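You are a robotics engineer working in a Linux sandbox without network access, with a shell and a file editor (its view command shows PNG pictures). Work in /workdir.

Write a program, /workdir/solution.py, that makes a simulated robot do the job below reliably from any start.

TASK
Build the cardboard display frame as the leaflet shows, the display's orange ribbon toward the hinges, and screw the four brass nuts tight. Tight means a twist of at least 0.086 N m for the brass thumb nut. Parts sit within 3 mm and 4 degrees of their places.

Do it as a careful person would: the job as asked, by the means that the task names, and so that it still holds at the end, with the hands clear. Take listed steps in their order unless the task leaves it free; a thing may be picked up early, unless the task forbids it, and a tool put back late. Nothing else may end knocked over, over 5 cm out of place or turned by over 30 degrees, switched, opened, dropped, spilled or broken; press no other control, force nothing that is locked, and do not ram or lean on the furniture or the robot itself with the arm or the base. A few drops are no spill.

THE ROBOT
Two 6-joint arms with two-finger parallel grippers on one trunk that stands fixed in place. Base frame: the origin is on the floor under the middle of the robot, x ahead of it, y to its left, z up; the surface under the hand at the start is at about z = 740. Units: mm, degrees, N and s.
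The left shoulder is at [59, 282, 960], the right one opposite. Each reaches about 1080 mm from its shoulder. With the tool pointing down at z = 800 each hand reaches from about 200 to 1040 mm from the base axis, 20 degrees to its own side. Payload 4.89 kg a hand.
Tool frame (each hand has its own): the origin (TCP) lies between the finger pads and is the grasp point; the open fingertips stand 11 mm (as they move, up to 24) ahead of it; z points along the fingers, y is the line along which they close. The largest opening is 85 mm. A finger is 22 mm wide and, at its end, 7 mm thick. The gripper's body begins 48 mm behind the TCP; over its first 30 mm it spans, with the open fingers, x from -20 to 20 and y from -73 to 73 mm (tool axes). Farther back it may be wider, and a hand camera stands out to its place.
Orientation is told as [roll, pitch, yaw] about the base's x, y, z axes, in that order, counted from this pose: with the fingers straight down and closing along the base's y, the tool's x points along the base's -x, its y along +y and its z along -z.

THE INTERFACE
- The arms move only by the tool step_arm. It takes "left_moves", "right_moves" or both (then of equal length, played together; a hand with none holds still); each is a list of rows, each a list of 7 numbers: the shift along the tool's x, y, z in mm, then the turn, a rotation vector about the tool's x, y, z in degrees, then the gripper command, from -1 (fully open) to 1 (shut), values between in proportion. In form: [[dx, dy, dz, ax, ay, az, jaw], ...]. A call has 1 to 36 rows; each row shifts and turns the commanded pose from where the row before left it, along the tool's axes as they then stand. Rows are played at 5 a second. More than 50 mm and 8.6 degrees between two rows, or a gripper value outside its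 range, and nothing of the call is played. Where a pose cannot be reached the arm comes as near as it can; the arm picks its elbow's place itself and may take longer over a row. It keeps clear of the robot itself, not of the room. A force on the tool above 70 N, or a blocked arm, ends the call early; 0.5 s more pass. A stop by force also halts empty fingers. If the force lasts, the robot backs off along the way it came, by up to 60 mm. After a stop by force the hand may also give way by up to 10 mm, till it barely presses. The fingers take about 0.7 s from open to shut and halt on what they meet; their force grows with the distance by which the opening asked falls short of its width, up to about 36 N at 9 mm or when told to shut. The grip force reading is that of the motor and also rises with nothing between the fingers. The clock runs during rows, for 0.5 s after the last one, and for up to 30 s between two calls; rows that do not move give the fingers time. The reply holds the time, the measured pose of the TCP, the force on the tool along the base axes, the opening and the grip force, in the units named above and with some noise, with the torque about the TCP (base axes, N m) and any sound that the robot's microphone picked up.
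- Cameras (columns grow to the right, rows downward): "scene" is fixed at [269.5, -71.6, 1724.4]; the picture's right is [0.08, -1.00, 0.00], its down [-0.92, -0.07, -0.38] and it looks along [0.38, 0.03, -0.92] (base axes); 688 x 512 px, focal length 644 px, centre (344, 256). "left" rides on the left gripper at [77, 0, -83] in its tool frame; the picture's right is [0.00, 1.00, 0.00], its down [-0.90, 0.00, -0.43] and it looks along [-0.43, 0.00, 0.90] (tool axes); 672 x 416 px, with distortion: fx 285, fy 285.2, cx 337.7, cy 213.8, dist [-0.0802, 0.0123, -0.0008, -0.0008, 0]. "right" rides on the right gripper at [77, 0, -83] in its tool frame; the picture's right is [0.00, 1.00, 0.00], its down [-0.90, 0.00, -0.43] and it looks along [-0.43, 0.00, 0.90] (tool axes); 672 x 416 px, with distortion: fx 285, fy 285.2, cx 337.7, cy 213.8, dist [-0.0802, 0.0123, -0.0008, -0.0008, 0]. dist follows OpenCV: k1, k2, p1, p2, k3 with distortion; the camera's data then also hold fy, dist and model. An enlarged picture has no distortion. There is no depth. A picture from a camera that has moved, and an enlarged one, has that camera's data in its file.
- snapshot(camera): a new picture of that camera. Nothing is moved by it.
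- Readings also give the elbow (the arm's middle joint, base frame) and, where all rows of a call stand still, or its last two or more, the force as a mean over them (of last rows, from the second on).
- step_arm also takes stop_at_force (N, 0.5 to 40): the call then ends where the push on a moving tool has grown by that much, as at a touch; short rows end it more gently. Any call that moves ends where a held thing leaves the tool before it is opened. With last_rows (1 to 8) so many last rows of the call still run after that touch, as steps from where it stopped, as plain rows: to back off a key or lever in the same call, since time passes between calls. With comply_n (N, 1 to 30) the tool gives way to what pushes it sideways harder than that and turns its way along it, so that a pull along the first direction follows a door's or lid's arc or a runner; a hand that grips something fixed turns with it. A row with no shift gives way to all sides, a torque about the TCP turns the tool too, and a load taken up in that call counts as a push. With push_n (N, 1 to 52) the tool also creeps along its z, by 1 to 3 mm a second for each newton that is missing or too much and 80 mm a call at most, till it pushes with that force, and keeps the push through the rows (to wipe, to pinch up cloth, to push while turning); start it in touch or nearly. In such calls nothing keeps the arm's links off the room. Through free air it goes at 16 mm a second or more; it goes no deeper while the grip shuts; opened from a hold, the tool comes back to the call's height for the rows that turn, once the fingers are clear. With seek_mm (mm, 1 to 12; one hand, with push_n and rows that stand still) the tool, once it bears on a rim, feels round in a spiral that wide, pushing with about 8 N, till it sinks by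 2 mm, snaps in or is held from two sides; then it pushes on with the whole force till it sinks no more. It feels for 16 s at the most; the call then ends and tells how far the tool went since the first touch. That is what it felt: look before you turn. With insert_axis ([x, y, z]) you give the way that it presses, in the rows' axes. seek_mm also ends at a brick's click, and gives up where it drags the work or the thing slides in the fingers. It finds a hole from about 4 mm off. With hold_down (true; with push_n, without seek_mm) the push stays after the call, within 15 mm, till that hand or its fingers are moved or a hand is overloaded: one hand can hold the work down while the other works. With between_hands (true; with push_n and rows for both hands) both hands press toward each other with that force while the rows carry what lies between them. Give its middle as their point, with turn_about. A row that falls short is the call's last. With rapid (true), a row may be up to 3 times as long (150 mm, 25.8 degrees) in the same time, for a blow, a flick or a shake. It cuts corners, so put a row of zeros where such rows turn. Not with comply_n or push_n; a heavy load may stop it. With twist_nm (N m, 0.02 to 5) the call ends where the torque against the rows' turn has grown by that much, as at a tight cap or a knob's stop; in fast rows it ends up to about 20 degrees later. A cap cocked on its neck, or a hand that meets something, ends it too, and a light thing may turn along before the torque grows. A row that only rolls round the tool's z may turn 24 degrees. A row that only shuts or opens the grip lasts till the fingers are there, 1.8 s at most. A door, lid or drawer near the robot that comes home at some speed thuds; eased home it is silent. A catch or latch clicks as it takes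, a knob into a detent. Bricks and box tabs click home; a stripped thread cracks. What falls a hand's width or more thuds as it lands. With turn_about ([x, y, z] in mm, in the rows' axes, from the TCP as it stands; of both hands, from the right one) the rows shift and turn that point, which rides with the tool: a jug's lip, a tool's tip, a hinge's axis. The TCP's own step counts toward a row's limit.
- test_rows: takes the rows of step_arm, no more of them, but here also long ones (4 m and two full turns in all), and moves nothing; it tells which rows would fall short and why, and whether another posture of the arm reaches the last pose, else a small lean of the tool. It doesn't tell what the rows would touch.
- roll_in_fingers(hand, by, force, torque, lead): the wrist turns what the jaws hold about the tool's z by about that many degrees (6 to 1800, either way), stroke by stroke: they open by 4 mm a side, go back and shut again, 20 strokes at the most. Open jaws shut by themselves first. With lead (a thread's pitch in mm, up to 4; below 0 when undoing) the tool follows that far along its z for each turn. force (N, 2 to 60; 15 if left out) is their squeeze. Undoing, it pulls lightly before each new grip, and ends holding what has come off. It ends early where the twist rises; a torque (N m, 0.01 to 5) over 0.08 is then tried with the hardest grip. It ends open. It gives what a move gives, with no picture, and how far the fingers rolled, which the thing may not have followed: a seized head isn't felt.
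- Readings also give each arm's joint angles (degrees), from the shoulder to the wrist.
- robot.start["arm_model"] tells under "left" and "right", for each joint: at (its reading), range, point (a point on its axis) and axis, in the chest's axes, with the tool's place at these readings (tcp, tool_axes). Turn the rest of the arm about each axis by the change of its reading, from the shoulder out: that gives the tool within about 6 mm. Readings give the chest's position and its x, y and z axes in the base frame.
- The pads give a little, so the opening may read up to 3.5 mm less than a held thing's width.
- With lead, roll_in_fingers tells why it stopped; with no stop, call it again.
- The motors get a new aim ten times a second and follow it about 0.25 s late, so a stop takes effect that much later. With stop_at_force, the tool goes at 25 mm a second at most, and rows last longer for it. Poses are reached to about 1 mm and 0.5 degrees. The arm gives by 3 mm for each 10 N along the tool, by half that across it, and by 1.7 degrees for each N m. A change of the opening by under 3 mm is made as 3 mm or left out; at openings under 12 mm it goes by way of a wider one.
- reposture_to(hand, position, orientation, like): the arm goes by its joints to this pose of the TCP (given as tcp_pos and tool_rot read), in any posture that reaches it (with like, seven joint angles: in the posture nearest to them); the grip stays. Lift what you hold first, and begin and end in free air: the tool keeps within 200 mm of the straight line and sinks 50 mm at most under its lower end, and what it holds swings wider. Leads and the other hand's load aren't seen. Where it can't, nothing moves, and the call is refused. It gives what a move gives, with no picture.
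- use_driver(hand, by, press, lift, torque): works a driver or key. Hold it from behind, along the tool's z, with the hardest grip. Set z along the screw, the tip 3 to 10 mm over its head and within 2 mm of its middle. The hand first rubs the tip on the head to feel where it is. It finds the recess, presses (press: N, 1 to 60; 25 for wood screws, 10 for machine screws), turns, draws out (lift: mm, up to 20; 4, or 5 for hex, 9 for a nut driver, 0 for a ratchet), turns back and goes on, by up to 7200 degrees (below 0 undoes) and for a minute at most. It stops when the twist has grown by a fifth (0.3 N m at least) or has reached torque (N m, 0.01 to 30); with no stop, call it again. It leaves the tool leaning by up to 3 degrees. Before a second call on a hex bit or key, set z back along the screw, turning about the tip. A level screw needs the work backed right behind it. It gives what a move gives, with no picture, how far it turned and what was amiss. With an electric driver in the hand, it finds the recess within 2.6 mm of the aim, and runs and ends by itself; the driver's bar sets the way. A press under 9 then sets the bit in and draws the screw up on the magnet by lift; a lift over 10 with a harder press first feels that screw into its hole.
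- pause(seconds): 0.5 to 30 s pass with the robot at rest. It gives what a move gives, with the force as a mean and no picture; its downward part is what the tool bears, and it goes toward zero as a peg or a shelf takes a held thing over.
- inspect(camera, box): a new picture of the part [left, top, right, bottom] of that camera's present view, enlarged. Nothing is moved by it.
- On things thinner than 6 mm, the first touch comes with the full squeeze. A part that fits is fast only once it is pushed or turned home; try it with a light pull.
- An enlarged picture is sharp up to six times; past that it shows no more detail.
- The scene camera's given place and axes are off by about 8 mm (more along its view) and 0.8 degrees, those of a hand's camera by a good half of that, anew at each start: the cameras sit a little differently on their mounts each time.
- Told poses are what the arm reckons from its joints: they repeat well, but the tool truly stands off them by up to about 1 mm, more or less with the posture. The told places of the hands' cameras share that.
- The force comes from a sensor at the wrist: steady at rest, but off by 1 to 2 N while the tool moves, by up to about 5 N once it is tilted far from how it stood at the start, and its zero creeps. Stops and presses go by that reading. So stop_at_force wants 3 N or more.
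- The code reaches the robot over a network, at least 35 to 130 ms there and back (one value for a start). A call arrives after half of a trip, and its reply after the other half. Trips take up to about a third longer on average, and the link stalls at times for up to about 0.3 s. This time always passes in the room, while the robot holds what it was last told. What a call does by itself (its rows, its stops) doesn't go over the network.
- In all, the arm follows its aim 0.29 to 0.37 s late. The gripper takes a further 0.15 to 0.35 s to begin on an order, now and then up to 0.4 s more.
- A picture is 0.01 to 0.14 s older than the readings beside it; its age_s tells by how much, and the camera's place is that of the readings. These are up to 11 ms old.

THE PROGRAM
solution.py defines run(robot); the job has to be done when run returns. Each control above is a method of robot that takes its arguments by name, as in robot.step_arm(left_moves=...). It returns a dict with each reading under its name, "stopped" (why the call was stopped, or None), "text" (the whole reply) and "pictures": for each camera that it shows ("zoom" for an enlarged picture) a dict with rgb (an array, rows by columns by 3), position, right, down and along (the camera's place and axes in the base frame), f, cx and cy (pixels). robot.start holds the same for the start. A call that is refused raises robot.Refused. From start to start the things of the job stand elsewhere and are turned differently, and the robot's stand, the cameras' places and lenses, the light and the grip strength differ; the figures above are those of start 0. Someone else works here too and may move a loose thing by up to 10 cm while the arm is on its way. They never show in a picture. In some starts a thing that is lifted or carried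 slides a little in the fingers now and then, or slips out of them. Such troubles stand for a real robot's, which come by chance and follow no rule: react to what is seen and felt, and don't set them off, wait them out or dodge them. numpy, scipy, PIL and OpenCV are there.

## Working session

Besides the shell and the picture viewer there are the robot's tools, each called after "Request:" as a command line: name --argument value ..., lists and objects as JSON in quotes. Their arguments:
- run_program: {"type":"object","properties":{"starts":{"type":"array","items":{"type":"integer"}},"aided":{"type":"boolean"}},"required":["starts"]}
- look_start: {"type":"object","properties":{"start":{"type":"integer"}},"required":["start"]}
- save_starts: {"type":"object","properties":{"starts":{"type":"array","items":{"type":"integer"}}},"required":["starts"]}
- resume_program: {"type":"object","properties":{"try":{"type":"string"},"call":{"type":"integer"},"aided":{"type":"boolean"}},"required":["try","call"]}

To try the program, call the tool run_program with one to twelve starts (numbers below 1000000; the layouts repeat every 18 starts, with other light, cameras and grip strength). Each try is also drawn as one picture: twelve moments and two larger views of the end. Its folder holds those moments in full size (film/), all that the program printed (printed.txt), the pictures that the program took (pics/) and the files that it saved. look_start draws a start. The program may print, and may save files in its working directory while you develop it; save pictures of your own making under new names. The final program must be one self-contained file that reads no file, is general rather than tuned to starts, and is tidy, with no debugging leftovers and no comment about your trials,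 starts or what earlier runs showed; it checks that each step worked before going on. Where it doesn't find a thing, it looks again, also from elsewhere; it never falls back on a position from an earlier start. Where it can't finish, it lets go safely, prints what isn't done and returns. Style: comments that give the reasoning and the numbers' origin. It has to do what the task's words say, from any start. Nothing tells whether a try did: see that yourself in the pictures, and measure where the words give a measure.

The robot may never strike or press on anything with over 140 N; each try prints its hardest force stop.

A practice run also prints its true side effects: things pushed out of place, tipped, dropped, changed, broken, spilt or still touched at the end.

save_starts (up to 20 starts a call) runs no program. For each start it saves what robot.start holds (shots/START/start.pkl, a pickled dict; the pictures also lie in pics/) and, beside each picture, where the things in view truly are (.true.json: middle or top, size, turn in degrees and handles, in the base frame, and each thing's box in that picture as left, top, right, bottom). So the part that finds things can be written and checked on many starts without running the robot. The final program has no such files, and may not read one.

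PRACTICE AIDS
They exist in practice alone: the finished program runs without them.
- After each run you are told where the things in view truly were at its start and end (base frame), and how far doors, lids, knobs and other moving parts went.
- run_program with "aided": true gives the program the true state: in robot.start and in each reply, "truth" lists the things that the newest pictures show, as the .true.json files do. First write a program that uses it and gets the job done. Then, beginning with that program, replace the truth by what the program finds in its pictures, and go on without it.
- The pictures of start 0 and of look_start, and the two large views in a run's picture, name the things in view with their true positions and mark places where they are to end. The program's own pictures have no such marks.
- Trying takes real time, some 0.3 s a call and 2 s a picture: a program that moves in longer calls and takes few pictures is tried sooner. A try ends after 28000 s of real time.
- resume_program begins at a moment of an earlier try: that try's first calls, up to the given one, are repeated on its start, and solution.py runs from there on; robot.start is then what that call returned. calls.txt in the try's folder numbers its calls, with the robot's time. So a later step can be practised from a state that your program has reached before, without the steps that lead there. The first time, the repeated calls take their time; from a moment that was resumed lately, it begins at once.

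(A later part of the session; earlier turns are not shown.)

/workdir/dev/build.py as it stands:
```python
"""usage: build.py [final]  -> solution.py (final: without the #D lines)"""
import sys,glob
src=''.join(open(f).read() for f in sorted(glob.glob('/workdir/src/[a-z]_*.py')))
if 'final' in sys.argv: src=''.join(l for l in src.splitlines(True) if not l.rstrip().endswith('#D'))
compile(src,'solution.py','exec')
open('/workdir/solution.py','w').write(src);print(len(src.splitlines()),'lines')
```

```bash
cd /workdir && cat src/e_layers.py
```

```text
# ---------------------------------------------------------------- laying the sheets and the display

# A way to take a part somewhere: the arm, its tool's pose in the part's frame, the part's goal.
Carry = namedtuple("Carry", "arm grasp goal")


def overlap(part, frame, other, other_frame):
    """Whether two parts' outlines, seen from above, come within 3 mm of each other."""
    boxes = [(tuple(f[:2, 3]), tuple(2 * p.half + 3.0), yaw_of(f)) for p, f in ((part, frame), (other, other_frame))]
    return cv2.rotatedRectangleIntersection(*boxes)[0] != cv2.INTERSECT_NONE


def corner_errors(part, frame, goal):
    """How far the part's corners lie from their places, in the goal's axes."""
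    offset = inverse(goal) @ frame
    offset = offset @ flat_pose((0, 0, 0), wrap(yaw_of(offset), part.period) - yaw_of(offset))
    return carry(offset, part.corners) - part.corners


class Stacker:
    def __init__(self, bench):
        self.bench, self.room = bench, bench.room
        # Where parts were taken from; others can be set aside there.
        self.vacated = []
        # The arms and grip directions with which the present layer has been tried.
        self.tries = []

    def lay_all(self):
        for part, top in LAYERS:
            # None stands for a check that failed: the part may lie on the stack then, so no other is brought.
            in_place, self.tries = False, []
            for _ in range(10):
                if in_place is False:
                    self.bench.attempt(self.bring, part, top)
                in_place = self.bench.attempt(self.check, part, top)
                if in_place:
                    break
            else:
                return
            self.bench.level += 1

    def plan(self, part, source, goals, arms):
        """Ways to carry the part, best first. The fingers close across its width, 8 mm down its
        sides, 7 on the display's 7.3 mm flange; over the stack they stay above the layer below.
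        To gain reach or to miss something, the hand may lean, or take it 22 mm off its middle,
        toward the camera so that this end stays in view. What has failed counts as worse."""
        plate, depth = self.bench.plate, 7.0 if part is DISPLAY else 8.0
        if part is not DISPLAY and level_gap(source, plate) < 80.0:
            depth = np.clip(source[2, 3] - plate[2, 3] - self.bench.stack_top - 0.5, 3.0, depth)
        leans = (0, -8, 8, -16, 16, -24, 24) if depth > 5.0 else (0,)
        goals = [goal @ flat_pose((0, 0, 0), yaw) for goal in goals for yaw in np.arange(0.0, 360.0, part.period)]
        options = []
        for arm, flip, lean, shift in itertools.product(arms, (0, 180), leans, (0, 22)):
            axes = tool_axes(flip, lean)
            tip = -shift * heading(flip) - (depth - 11.0 * abs(np.sin(np.radians(lean)))) * UP
            grasp = pose(tip - finger_reach(2 * part.half[1]) * axes[:, 2], axes)
            for goal in goals:
                ends = (source @ grasp, goal @ grasp)
                if all(self.room.allows(arm, raised(end, height)) for end in ends for height in (0.0, 50.0)):
                    cost = sum(arm.strain(end) + abs(arm.posture(end)[1]) / 50 for end in ends)
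                    cost += 15.0 * sum(other is arm and ends[0][:3, 0] @ facing > 0.0 for other, facing in self.tries)
                    options.append((cost + abs(lean) + shift / 3 + gap(source, goal)[1] / 10, Carry(arm, grasp, goal)))
        return [way for _, way in sorted(options, key=lambda option: option[0])]

    def bring(self, part, top):
        bench = self.bench
        if bench.stale or not bench.loose[part]:
            bench.survey(part)
        others = [(other, frame) for other in (BEZEL, FRAME, SPACER) if other is not part for frame in bench.loose[other]]
        if not bench.loose[part]:
            print(f"The {part.name} is not to be seen; it may lie under another part.")
            unmoved = [item for item in others if all(level_gap(item[1], place) > 35.0 for place in self.vacated)]
            return self.set_aside(*unmoved[0]) if unmoved else None
        sources = sorted(bench.loose[part], key=lambda source: sum(overlap(part, source, *item) for item in others))
        for other, frame in others:
            # Sheets rest higher than the display, so where they overlap it they lie on top.
            if part is DISPLAY and overlap(part, sources[0], other, frame):
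                self.set_aside(other, frame)
        for source in sources:
            for way in self.plan(part, source, [raised(bench.plate, top)], bench.arms)[:1]:
                arm = bench.use(way.arm)
                blocked = STACK.shows_green(bench.measure_stack(arm), raised(bench.plate, bench.stack_top))
                goals = [raised(bench.plate, top)]
                frame, view = self.sight(arm, part, source, goals)
                if part is BEZEL or not (blocked or part.shows_green(view, frame)):
                    return self.place(arm, part, *self.pick(arm, part, frame, goals))
                print("The green bezel lies in the way.")
                bench.survey(BEZEL)
                return self.set_aside(BEZEL, bench.loose[BEZEL][0]) if bench.loose[BEZEL] else None
        raise Trouble(f"the {part.name} lies out of reach")

    def set_aside(self, part, source):
        bench = self.bench
        lying = [(other, frame) for other, frames in bench.loose.items() for frame in frames]
        places = [place for place in self.vacated if not any(overlap(SPACER, place, *item) for item in lying)]
        ways = self.plan(part, source, places, bench.arms)
        if not ways:
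            raise Trouble(f"there is no place within reach to set the {part.name} aside")
        arm = bench.use(ways[0].arm)
        held, goal = self.pick(arm, part, self.sight(arm, part, source, places)[0], places)
        arm.travel(raised(goal, 25.0) @ inverse(held), hang=8.0)
        arm.lower(raised(goal, -2.0) @ inverse(self.held_pose(arm, part, held)), 4.0)
        self.release(arm, part)
        bench.loose[part].append(goal)
        self.tries = []

    def sight(self, arm, part, guess, goals):
        """The pose of a loose part as the hand sees it from above, and that view."""
        arm.opening = FULL_OPEN
        ways = self.plan(part, guess, goals, [arm])
        yaw = yaw_of(guess @ ways[0].grasp) + 180.0 if ways else arm.bearing(guess[:3, 3])
        # From another side the lamp's glare lies elsewhere.
        for swing in (0.0, 110.0):
            arm.travel(self.room.viewpoint(arm, guess[:3, 3], 130.0, yaw + swing))
            view = arm.look(carry(guess, part.corners), 45.0)
            for frame in part.sight(view, guess, 45.0):
                log("sighted", part.name, fmt(frame))  #D
                self.room.include(carry(frame, part.corners))
                return frame, view
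        self.tries.append((arm, -heading(yaw)))
        raise Trouble(f"the {part.name} is no longer where it was seen")

    def pick(self, arm, part, frame, goals):
        """Takes up the part. Gives its pose in the tool's frame, and the goal that suits this grip."""
        bench, width = self.bench, 2 * part.half[1]
        arm.opening = min(FULL_OPEN, width + 14.0)
        tried, seen = [], frame
        for way in self.plan(part, frame, goals, [arm]):
            if any(abs(way.grasp[0, 3] - x) < 12.0 for x in tried):
                continue
            tried.append(way.grasp[0, 3])
            arm.travel(raised(seen @ way.grasp, 35.0))
            self.tries.append((arm, arm.aim[:3, 0]))
            seen = part.follow(arm.look(carry(seen, part.corners), 10.0), seen)
            if seen is None:
                raise Trouble(f"the {part.name} is no longer where it was seen")
            log("   over", arm.side, fmt(seen), "grasp", fmt(way.grasp))  #D
            arm.settle(raised(seen @ way.grasp, 25.0))
            if arm.lower(seen @ way.grasp, 4.0):
                if carry(inverse(seen), fingertips(arm.tool, arm.opening))[:, 2].min() > -2.2:
                    arm.rise(30.0)
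                    continue
                # The tips stand on something low enough; as they close they reach out further.
                arm.rise(finger_reach(width) - finger_reach(arm.opening))
            # 4 mm under the width gives 18 N: firm, and far from crushing the card.
            if abs(arm.grip(width - 4.0) - width) > 2.5:
                raise Trouble(f"the fingers closed to {arm.read('grip_width')} mm, not on the {part.name}")
            arm.way_back, held = arm.tool, inverse(arm.tool) @ seen
            arm.rise(35.0)
            bench.loose[part] = [other for other in bench.loose[part] if level_gap(other, frame) > 46.0]
            if part is not DISPLAY and tilt_of(seen) < 2.0 and level_gap(seen, bench.plate) > 120.0:
                self.vacated.append(seen)
            return self.held_pose(arm, part, held), way.goal
        raise Trouble(f"the fingers find no free place on the {part.name}")

    @staticmethod
    def held_pose(arm, part, held, sharp=False):
        """Where the part lies in the hand now; it may have slid."""
        view = arm.look(carry(arm.tool @ held, part.corners), 10.0)
        frame = part.follow(view, arm.tool_at(view) @ held, (8.0,) + part.reaches)
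        if frame is None:
            raise Trouble(f"the {part.name} is not in the hand as it was")
        rough = frame  #D
        frame = arm.sharpen(part, frame) if sharp else frame
        log("   held", fmt(inverse(arm.tool_at(view)) @ frame), "w", arm.read("grip_width"), arm.read("grip_force"), "sharp-rough", (inverse(rough) @ frame)[:3, 3].round(2), rotvec_of((inverse(rough) @ frame)[:3, :3]).round(2))  #D
        return inverse(arm.tool_at(view)) @ frame

    def check_studs(self, arm, part, held, goal):
        """With the load in hand, stops just short, where the camera sees two studs past its end.
        Gives the goal as they show it."""
        plate = self.bench.plate
        over = arm.cleared(goal @ inverse(held), hang=8.0)
        eye = carry(inverse(plate), (over @ arm.mount @ arm.correction)[:3, 3])
        side = np.sign(plate[:3, 0] @ over[:3, 0])
        end = np.array([side * part.half[0], 0.0, (over @ held)[2, 3] - plate[2, 3]])
        hidden = side * (eye[0] + (end[0] - eye[0]) * (eye[2] - STUD_TOP) / (eye[2] - end[2]))
        arm.travel(pose(-side * plate[:3, 0] * max(0.0, hidden + 7.0 - HOLES[0, 0])) @ over, hang=8.0)
        shift = self.bench.stud_shift(arm, HOLES[HOLES[:, 0] * side > 0])
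        arm.move(over)
        return pose(shift) @ goal

    def place(self, arm, part, held, goal):
        bench = self.bench
        goal = self.check_studs(arm, part, held, goal)
        tips_z = bench.plate[2, 3] + STUD_TOP
        for retries in range(4, -1, -1):
            held = self.held_pose(arm, part, held, sharp=True)
            seated = goal @ inverse(held)
            # The fingertips stand below a sheet, so it is let go a little high and slides the rest.
            spare = fingertips(seated, arm.read("grip_width"))[:, 2].min() - bench.plate[2, 3] - bench.stack_top
            target = raised(seated, -1.0 if part is DISPLAY else max(0.0, 0.7 - spare))
            hover = raised(seated, 9.0 if part is DISPLAY else tips_z + 2.5 + part.thickness - goal[2, 3])
            if arm.lower(hover, 5.0):
                raise Trouble(f"the {part.name} met something above its place")
            arm.settle(hover)
            log("   hover", corner_errors(part, arm.tool @ held, goal)[:, :2].round(2).tolist())  #D
            touched = arm.lower(arm.aim @ inverse(hover) @ target, 6.0)
            short = arm.tool[2, 3] - target[2, 3]
            entered = tips_z - (arm.tool @ held)[2, 3] + part.thickness
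            log("   lowered: touched", touched, "short %.1f entered %.1f" % (short, entered), corner_errors(part, arm.tool @ held, goal)[:, :2].round(2).tolist())  #D
            down = not touched or short < 3.0
            if part is DISPLAY:
                # No stud guides it, and each landing errs anew by the arm's 1 mm steps.
                done = down and np.abs(corner_errors(part, arm.tool @ held, goal)[:, :2]).max() < 0.85 - 0.1 * retries
            else:
                # A sheet that binds with the studs already in its holes frees itself when let go.
                done = down or entered > (5.0 if retries > 2 else 1.5)
            if done:
                return self.release(arm, part)
            arm.rise(hover[2, 3] + 2.0 - arm.aim[2, 3])
        raise Trouble(f"the {part.name} does not go down into its place")

    @staticmethod
    def release(arm, part):
        arm.way_back = None
        arm.grip(min(FULL_OPEN, 2 * part.half[1] + 12.0))
        arm.rise(25.0)

    def check(self, part, top):
        """Tells whether the part lies in its place. A sheet that hangs on the studs is pressed
        home; a part that lies on the stack in any other way is taken up and laid again."""
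        bench = self.bench
        arm, pressed = bench.use(bench.active), False
        for _ in range(5):
            for end in (0, 1, -1):
                view = bench.view_stack(arm, end)
                frame = next(part.sight(view, raised(bench.plate, top), 70.0), None)
                if frame is not None:
                    frame = arm.sharpen(part, frame)
                    break
            # The layer below may be of the same kind; it lies a whole sheet lower.
            if frame is None or ((part, round(top - 3.6, 1)) in LAYERS and frame[2, 3] < bench.plate[2, 3] + top - 1.8):
                log("check: absent", part.name)  #D
                return False
            down = corner_errors(part, frame, raised(bench.plate, top))[:, 2].max() < (2.5 if pressed else 1.8)
            if down and not bench.fit_plate(arm, view, bench.level + 1):
                raise Trouble("the stack does not show where and as it should")
            goal = raised(bench.plate, top)
            offset = np.abs(corner_errors(part, frame, goal)[:, :2]).max()
            log("check", part.name, corner_errors(part, frame, goal).round(2).tolist(), down)  #D
            # The frames' windows leave the display 1.2 mm all round.
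            if down and offset < (0.9 if part is DISPLAY else 1.5):
                return True
            pressed = not (pressed or down or part is DISPLAY or offset > 3.0)
            if pressed:
                self.press(arm, frame, goal)
            else:
                print(f"The {part.name} lies amiss on the stack.")
                self.place(arm, part, *self.pick(arm, part, frame, [goal]))
        raise Trouble(f"the {part.name} does not stay in its place")

    def press(self, arm, frame, goal):
        """Shut fingers press lightly on each end bar, between the studs; the higher end first."""
        arm.opening = 0.0
        for spot in sorted(carry(frame, [[-69.5, 0.0, 0.0], [69.5, 0.0, 0.0]]), key=lambda point: -point[2]):
            bearing = arm.bearing(spot)
            axes = tool_axes(bearing + wrap(yaw_of(goal) + 90.0 - bearing, 180.0))
            tool = pose([*spot[:2], goal[2, 3] + finger_reach(0.0)], axes)
            arm.travel(arm.cleared(tool))
            arm.lower(raised(tool, -2.0), 7.0)
            arm.rise(20.0)
```

```bash
cd /workdir && cat src/a_head.py src/c_arm.py
```

```text
"""Builds the cardboard display frame and screws its four thumb nuts tight.

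The leaflet's order is kept: two brown spacers on the back plate's studs, the display with its
ribbon toward the hinges, two white frames, the green bezel, four nuts. The scene camera tells
roughly where things lie; all that is touched is first measured by the hand's own camera.
Lengths are in mm, angles in degrees. The parts' sizes are measured from enlarged pictures.
"""

import itertools
from collections import namedtuple
from contextlib import suppress
from functools import cached_property

import cv2
import numpy as np
from scipy import fft, ndimage
from scipy.spatial.transform import Rotation

TABLE_Z = 740.0
UP = np.array([0.0, 0.0, 1.0])
TOOL_DOWN = np.diag([-1.0, 1.0, -1.0])
FULL_OPEN = 85.0


CLOCK, SHOT = [0.0], [0]  #D
LOG, say = [], print  #D
def log(*words): LOG or LOG.append(open("log.txt", "w")); say("%.0f/%d" % (CLOCK[0], SHOT[0]), *words, file=LOG[0], flush=True)  #D
def print(*words): log("PRINT", *words); "Noticed" in str(words) or say(*words)  #D
def fmt(T): return "%s yaw %.2f tilt %.2f" % (T[:3, 3].round(2), yaw_of(T), tilt_of(T))  #D
np.set_printoptions(suppress=True, linewidth=200)  #D
class Recorder:  #D
    def __init__(self, robot):  #D
        self.robot, self.start, self.Refused = robot, robot.start, robot.Refused  #D
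        self.keep("start", {}, robot.start)  #D
    def keep(self, name, arguments, reply):  #D
        slim = {k: v for k, v in reply.items() if k != "pictures"}  #D
        if name in ("start", "inspect"): slim["pictures"] = {c: {k: v for k, v in p.items() if k != "rgb"} for c, p in reply["pictures"].items()}  #D
        with open("replies.pkl", "ab") as file: __import__("pickle").dump((name, arguments, slim), file)  #D
        return reply  #D
    def __getattr__(self, name): return lambda **arguments: self.keep(name, arguments, getattr(self.robot, name)(**arguments))  #D
class Trouble(Exception):
    """A step did not work; the text says what was seen or felt."""


# ---------------------------------------------------------------- poses (4 x 4 matrices)

def unit(v):
    return v / np.linalg.norm(v, axis=-1, keepdims=True)


def wrap(angle, period=360.0):
    return (angle + period / 2) % period - period / 2


def heading(yaw):
    return np.stack([np.cos(np.radians(yaw)), np.sin(np.radians(yaw)), np.zeros_like(yaw, float)], -1)


def turn(rotvec):
    return cv2.Rodrigues(np.radians(np.asarray(rotvec, float)))[0]


def rotvec_of(rotation):
    return Rotation.from_matrix(rotation).as_rotvec(degrees=True)


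def pose(position=(0, 0, 0), rotation=None):
    result = np.eye(4)
    result[:3, 3] = position
    if rotation is not None:
        result[:3, :3] = rotation
    return result


def flat_pose(position, yaw):
    return pose(position, turn([0, 0, yaw]))


def nudge(six):
    """The pose of a shift (first three) and a rotation vector (last three)."""
    return pose(six[:3], turn(six[3:]))


def inverse(frame):
    return pose(-frame[:3, :3].T @ frame[:3, 3], frame[:3, :3].T)


def carry(frame, points):
    return np.asarray(points, float) @ frame[:3, :3].T + frame[:3, 3]


def raised(frame, height):
    return pose([0, 0, height]) @ frame


def yaw_of(frame):
    return np.degrees(np.arctan2(frame[1, 0], frame[0, 0]))


def tilt_of(frame):
    return np.degrees(np.arccos(np.clip(frame[2, 2], -1, 1)))


def gap(a, b):
    """Distance and angle between two poses."""
    return np.linalg.norm(a[:3, 3] - b[:3, 3]), np.linalg.norm(rotvec_of(a[:3, :3].T @ b[:3, :3]))


def level_gap(a, b):
    return np.linalg.norm(a[:2, 3] - b[:2, 3])


def tool_axes(yaw, lean=0.0, roll=0.0):
    """Fingers down; a positive lean, about the closing line, lifts the camera's side."""
    return turn([0, 0, yaw]) @ TOOL_DOWN @ turn([0, lean, 0]) @ turn([roll, 0, 0])


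# ---------------------------------------------------------------- an arm and its camera

# Carried things and fingertips stay above this: a nut just begun on its stud reaches 41 mm.
CLEAR_Z = TABLE_Z + 54.0


def finger_reach(opening):
    """How far the fingertips stand ahead of the TCP: they swing on 57 mm links, 11 to 24 mm."""
    return 24.3 - 57.15 * (0.995 - np.sqrt(1 - (opening / 114.3 - 0.096) ** 2))


def fingertips(tool, opening):
    """The corners of the two 22 mm by 7 mm finger ends."""
    sides = [sign * (opening / 2 + thickness) for sign in (-1, 1) for thickness in (0.0, 7.0)]
    return carry(tool, grid_points((-11.0, 11.0), sides) + finger_reach(opening) * UP)


class Arm:
    def __init__(self, robot, side):
        self.robot, self.side = robot, side
        self.reply = robot.start
        self.aim, self.at_rest = self.tool, True
        self.opening = FULL_OPEN
        # Where to put back what the hand holds if a step fails.
        self.way_back = None
        picture = robot.start["pictures"][side]
        self.lens = {key: picture[key] for key in ("f", "cx", "cy", "dist")}
        self.size = np.array(np.shape(picture["rgb"])[1::-1])
        self.gains = colour_gains(picture)
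        self.mount = inverse(self.tool) @ View(picture).told
        self.correction = np.eye(4)
        model = robot.start["arm_model"][side]
        points, axes = np.array(model["point"]), np.array(model["axis"])
        self.base = points[0] + robot.start["chest position"]
        in_plane = points - np.outer(points @ axes[1], axes[1])
        self.length = np.linalg.norm(in_plane[3] - in_plane[0]) + np.linalg.norm(in_plane[4] - in_plane[3])
        self.wrist_link = abs((points[6] - points[4]) @ axes[5])
        self.side_step = (points[5] - points[0]) @ axes[1]
        self.hand_length = (np.array(model["tcp"]) - points[5]) @ np.array(model["tool_axes"][2])
        self.outward = np.sign(self.base[1])
        # Here the arm is out of the other one's way and out of the scene camera's view of the work.
        self.rest = pose([self.base[0] + 320.0, self.base[1] + 30.0 * self.outward, TABLE_Z + 260.0], tool_axes(0.0))

    def read(self, name):
        return np.array(self.reply[f"{self.side}_{name}"], float)

    @property
    def tool(self):
        rotation = Rotation.from_euler("xyz", self.read("tool_rot"), degrees=True).as_matrix()
        return pose(self.read("tcp_pos"), rotation @ TOOL_DOWN)

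    def posture(self, tool):
        """For a tool pose: reach to spare, the last joint's turn, the arm's bearing, wrist housings."""
        wrist = tool[:3, 3] - self.hand_length * tool[:3, 2]
        span = wrist - self.base
        distance = max(np.hypot(span[0], span[1]), abs(self.side_step) + 1)
        bearing = np.degrees(np.arctan2(span[1], span[0]) - np.arcsin(self.side_step / distance))
        across = heading(bearing + 90.0)
        link = unit(np.cross(tool[:3, 2], across))
        fore_end = wrist - self.wrist_link * link - self.side_step * across
        stretch = np.linalg.norm(fore_end - self.base)
        twist = np.degrees(np.arctan2(link @ tool[:3, 1], -link @ tool[:3, 0]))
        return min(self.length - stretch, stretch - 200.0), twist, bearing, np.array([wrist, wrist - self.wrist_link * link, fore_end])

    def bearing(self, point):
        return self.posture(pose(point, TOOL_DOWN))[2]

    def reaches(self, tool):
        """The last joint ends at 175 degrees either way."""
        spare, twist = self.posture(tool)[:2]
        return spare > 8.0 and abs(twist) < 166.0

    def strain(self, tool):
        """How little the pose suits this arm: near the end of its reach, or far on the other's side."""
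        return max(0.0, 50.0 - self.posture(tool)[0]) / 5 + max(0.0, -self.outward * tool[1, 3] - 60.0) / 20

    def path(self, start, target, step):
        """Poses on the straight way, turning the way round that the last joint allows."""
        z = start[:3, :3].T @ target[:3, 2]
        axis = np.cross(UP, z)
        swing = axis * np.degrees(np.arctan2(np.linalg.norm(axis), z[2])) / (np.linalg.norm(axis) + 1e-12)
        spin = rotvec_of((start[:3, :3] @ turn(swing)).T @ target[:3, :3])[2]
        (_, twist0, bearing0, _), (_, twist1, bearing1, _) = self.posture(start), self.posture(target)
        wanted = twist1 - twist0 - (bearing1 - bearing0)
        spin = wanted + wrap(spin - wanted)
        shift = target[:3, 3] - start[:3, 3]
        count = int(max(np.linalg.norm(shift) / step, np.hypot(np.linalg.norm(swing), spin) / 8.0)) + 1
        return [pose(start[:3, 3] + t * shift, start[:3, :3] @ turn(t * swing) @ turn([0, 0, t * spin]))
                for t in np.arange(1, count + 1) / count]

    def call(self, control, **arguments):
        """Gives why the call was stopped, or None. The robot keeps its aim from call to call,
        unless it was stopped or fell short."""
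        try:
            self.reply = getattr(self.robot, control)(**arguments)
        except self.robot.Refused as refusal:
            self.aim = self.tool
            raise Trouble(f"the robot refused {control}: {refusal}") from refusal
        self.at_rest = control == "pause"
        distance, angle = gap(self.aim, self.tool)
        if self.reply["stopped"] or distance > 2.0 or angle > 1.0:
            self.aim = self.tool
        if self.reply["stopped"]: log("   stop", self.side, self.reply["t"], self.reply["stopped"][:110], self.read("wrist_force"))  #D
        if "sound" in self.reply["text"] or "hear" in self.reply["text"]: log("   SOUND", [l for l in self.reply["text"].split("\n") if "sound" in l or "hear" in l])  #D
        CLOCK[0] = self.reply["t"]  #D
        return self.reply["stopped"]

    def play(self, poses, **options):
        for first in range(0, len(poses), 36):
            rows = []
            for target in poses[first:first + 36]:
                step = inverse(self.aim) @ target
                rows.append(np.round([*step[:3, 3], *rotvec_of(step[:3, :3]), 1 - 2 * self.opening / FULL_OPEN], 4).tolist())
                self.aim = target
            stopped = self.call("step_arm", **{f"{self.side}_moves": rows}, **options)
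            if stopped:
                return stopped
        return None

    def move(self, *targets, step=40.0, **options):
        legs = zip((self.aim,) + targets, targets)
        return self.play([waypoint for start, end in legs for waypoint in self.path(start, end, step)], **options)

    def settle(self, target):
        """The arm moves in whole mm along the tool's axes and sags a little; one more such step
        is made where it brings the tool nearer."""
        self.move(target, step=10.0)
        error = (inverse(self.tool) @ target)[:3, 3]
        if np.abs(error).max() > 0.65:
            self.move(self.aim @ pose(np.rint(error) * (np.abs(error) > 0.65)))

    def cleared(self, tool, hang=0.0):
        """The pose, raised if need be so that the fingertips, and a load that hangs lower, clear the work."""
        return raised(tool, max(0.0, CLEAR_Z + hang - fingertips(tool, self.opening)[:, 2].min()))

    def travel(self, target, hang=0.0):
        """Up, across and down."""
        stops = [self.cleared(end, hang) for end in (self.aim, target) if self.cleared(end, hang)[2, 3] > end[2, 3] + 1.0]
        stopped = self.move(*stops, target, step=40.0 if self.way_back is None else 20.0)
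        if stopped or gap(self.tool, target)[0] > 6.0:
            raise Trouble(f"the {self.side} hand did not get to {target[:3, 3].round()} ({stopped or 'it fell short'})")

    def lower(self, target, force):
        """Goes slowly to the target; tells whether it met something on the way."""
        stopped = self.move(target, step=3.0, stop_at_force=force)
        if stopped and "force" not in stopped:
            raise Trouble(stopped)
        return bool(stopped)

    def rise(self, height):
        stopped = self.move(raised(self.aim, height), step=10.0)
        if stopped:
            raise Trouble(stopped)

    def grip(self, opening):
        """Five rows give the fingers their 0.7 s and their delay. Gives the opening reached."""
        self.opening = opening
        self.play([self.aim] * 5)
        return float(self.read("grip_width"))

    def enlarge(self, box):
        """A picture's told place strays from the tool's by a mm or so with the posture. The hand
        moves by the tool's readings, so the place is reckoned from these, once they are at rest."""
        if not self.at_rest:
            self.call("pause", seconds=0.5)
        picture = self.robot.inspect(camera=self.side, box=np.rint(box).astype(int).tolist())["pictures"]["zoom"]
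        axes = np.array([picture["right"], picture["down"], picture["along"]]).T
        position = self.read("tcp_pos") + axes @ self.mount[:3, :3].T @ self.mount[:3, 3]
        SHOT[0] += 1  #D
        with open("poses.txt", "a") as file: say(SHOT[0], *position, file=file)  #D
        return View({**picture, "position": position}, self.gains, self.correction)

    def look(self, points, margin):
        """An enlarged picture that takes in the points, with a margin in mm around them."""
        q = carry(inverse(self.tool @ self.mount @ self.correction), np.reshape(points, (-1, 3)))
        depth = np.maximum(q[:, 2:], 20.0)
        flat = np.clip(np.concatenate([(q[:, :2] + margin) / depth, (q[:, :2] - margin) / depth]), -1.4, 1.4)
        r2 = (flat ** 2).sum(1, keepdims=True)
        k1, k2 = self.lens["dist"][:2]
        pixels = flat * (1 + k1 * r2 + k2 * r2 ** 2) * self.lens["f"] + [self.lens["cx"], self.lens["cy"]]
        low, high = np.clip(pixels.min(0), 0, self.size), np.clip(pixels.max(0), 0, self.size)
        # The box gets the picture's own shape, and six times is the most that shows more.
        half = self.size / 2 * np.clip(((high - low) / self.size).max(), 1 / 6, 1.0)
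        middle = np.clip((low + high) / 2, half, self.size - half)
        return self.enlarge([*(middle - half), *(middle + half)])

    def tool_at(self, view):
        return view.told @ inverse(self.mount)

    def look_at_ends(self, frame, margin=14.0):
        """A sharp picture of each end of a part or of the plate."""
        return [self.look(carry(frame, end), margin) for end in (HOLES[:2], HOLES[2:])]

    def sharpen(self, part, frame):
        """A picture of a whole part tells its height to 2 mm; those of its ends tell it to 0.5."""
        return fit(self.look_at_ends(frame), part, frame, (1.5, 1.0, 0.7))[0]

    def calibration_poses(self, frame):
        """Views of a sheet from two heights, three sides and two slants, which together tell the
        camera's place on the hand apart from the sheet's place on the table."""
        middle, bearing = frame[:3, 3], self.bearing(frame[:3, 3])
        poses = []
        for swing, height, lean, roll, aside in ((0, 150, 0, 0, 0), (-120, 150, 0, 0, 70), (-120, 50, 0, 0, 0), (0, 50, 0, 0, 0),
                                                 (120, 50, 0, 0, 0), (120, 150, 0, 0, -70), (30, 100, 25, 0, 0), (0, 100, 0, 22, 0)):
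            axes = tool_axes(bearing + swing, lean, roll)
            poses.append(pose(middle - height * axes[:, 2] + aside * axes[:, 1], axes))
        return poses

    def calibrate(self, part, frame, poses):
        """The camera's told place is off by several mm; the holes have a quarter of one to spare."""
        self.correction = np.eye(4)
        views, found = [], []
        for tool in poses:
            self.travel(tool)
            view = self.look(carry(frame, part.corners), 18.0 if views else 45.0)
            seen = next(part.sight(view, frame, 45.0), None)
            if seen is None:
                raise Trouble(f"the {part.name} is no longer where it was seen")
            seen = seen @ flat_pose((0, 0, 0), 180.0 * (seen[:3, 0] @ frame[:3, 0] < 0))
            frame = frame if views else pose([*seen[:2, 3], frame[2, 3]], seen[:3, :3])
            views.append(view)
            found.append(part.edges(view, seen, 1.2))
        correction = np.eye(4)

        def misfit(x):
            return np.concatenate([edge_misfit(view, frame @ nudge(x[6:]), edges, view.told @ correction @ nudge(x[:6]))
                                   for view, edges in zip(views, found)]), np.zeros(0)

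        for softness in (3.0, 0.5, 0.15):
            x = solve(misfit, softness, np.zeros(12))
            correction, frame = correction @ nudge(x[:6]), frame @ nudge(x[6:])
            for view in views:
                view.camera = view.told @ correction
            found = [part.edges(view, frame, 1.2) for view in views]
        misfits = [np.abs(edge_misfit(view, frame, edges)) for view, edges in zip(views, found)]
        log("calibrated", self.side, part.name, len(views), correction[:3, 3].round(2), rotvec_of(correction[:3, :3]).round(2), fmt(frame), [(len(m), round(float(np.median(m)), 2)) for m in misfits])  #D
        if any((each < 0.35).sum() < 0.5 * part.least_edges for each in misfits):
            raise Trouble(f"the views of the {part.name} disagree")
        self.correction = correction


class Room:
    """Where the hands may go. Over the parts, and from them to the arms, the air is free. From
    25 mm outside that ground anything may stand that leans away at 55 degrees, as the leaflet does."""

    # Balls round the fingers, the two knuckles, the gripper's body and the camera (tool axes).
    BALLS = np.array([[0, 0, 0], [0, 48, -55], [0, -48, -55], [0, 0, -90], [78, 0, -92]], float)
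    RADII = np.array([14.0, 24.0, 24.0, 42.0, 26.0, 62.0, 62.0, 62.0])

    def __init__(self, arms):
        self.ground = np.array([arm.base[:2] for arm in arms], np.float32)
        self.plate = None

    def include(self, points):
        self.ground = cv2.convexHull(np.concatenate([self.ground, np.asarray(points, np.float32)[:, :2]]))[:, 0]

    def allows(self, arm, tool):
        if not arm.reaches(tool):
            return False
        centres = np.concatenate([carry(tool, self.BALLS), arm.posture(tool)[3]])
        heights = centres[:, 2] - TABLE_Z
        outside = np.array([-cv2.pointPolygonTest(self.ground, centre[:2].tolist(), True) for centre in centres])
        slope = np.radians(55.0)
        free = outside + self.RADII / np.sin(slope) < 25.0 + heights / np.tan(slope)
        # Loose parts and their rests are up to 16 mm high, the frame with its nuts 41 mm.
        floor = np.full(len(centres), 18.0)
        if self.plate is not None:
            beyond = np.maximum(np.abs(carry(inverse(self.plate), centres)[:, :2]) - PLATE.half, 0.0)
            floor[np.linalg.norm(beyond, axis=1) < self.RADII] = 42.0
        return bool(free.all() and (heights - self.RADII > floor)[1:].all())

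    def viewpoint(self, arm, point, height, yaw):
        """Fingers down over the point at that yaw, or as near to that as the arm and the room allow.
        The hand may stand back until the camera sees the point at 48 degrees, between the fingers."""
        options = itertools.product(np.arange(0.0, 1.1 * (83.0 + height) - 76.0, 20.0), range(-180, 180, 15))
        for back, swing in sorted(options, key=lambda option: option[0] + 1.5 * abs(option[1])):
            tool = pose(point + height * UP - back * heading(yaw + swing), tool_axes(yaw + swing))
            if self.allows(arm, tool):
                return tool
        raise Trouble(f"the {arm.side} hand cannot get a view of {point.round()}")
```

```bash
cd /workdir && python dev/build.py && python dev/names.py | grep -v "unused local"; wc -l solution.py; df -h /workdir | tail -1
```

```text
1819 lines
unused globals {'run'}
max line 138
1819 solution.py
/dev/vda        252G   15G   68G  18% /
```

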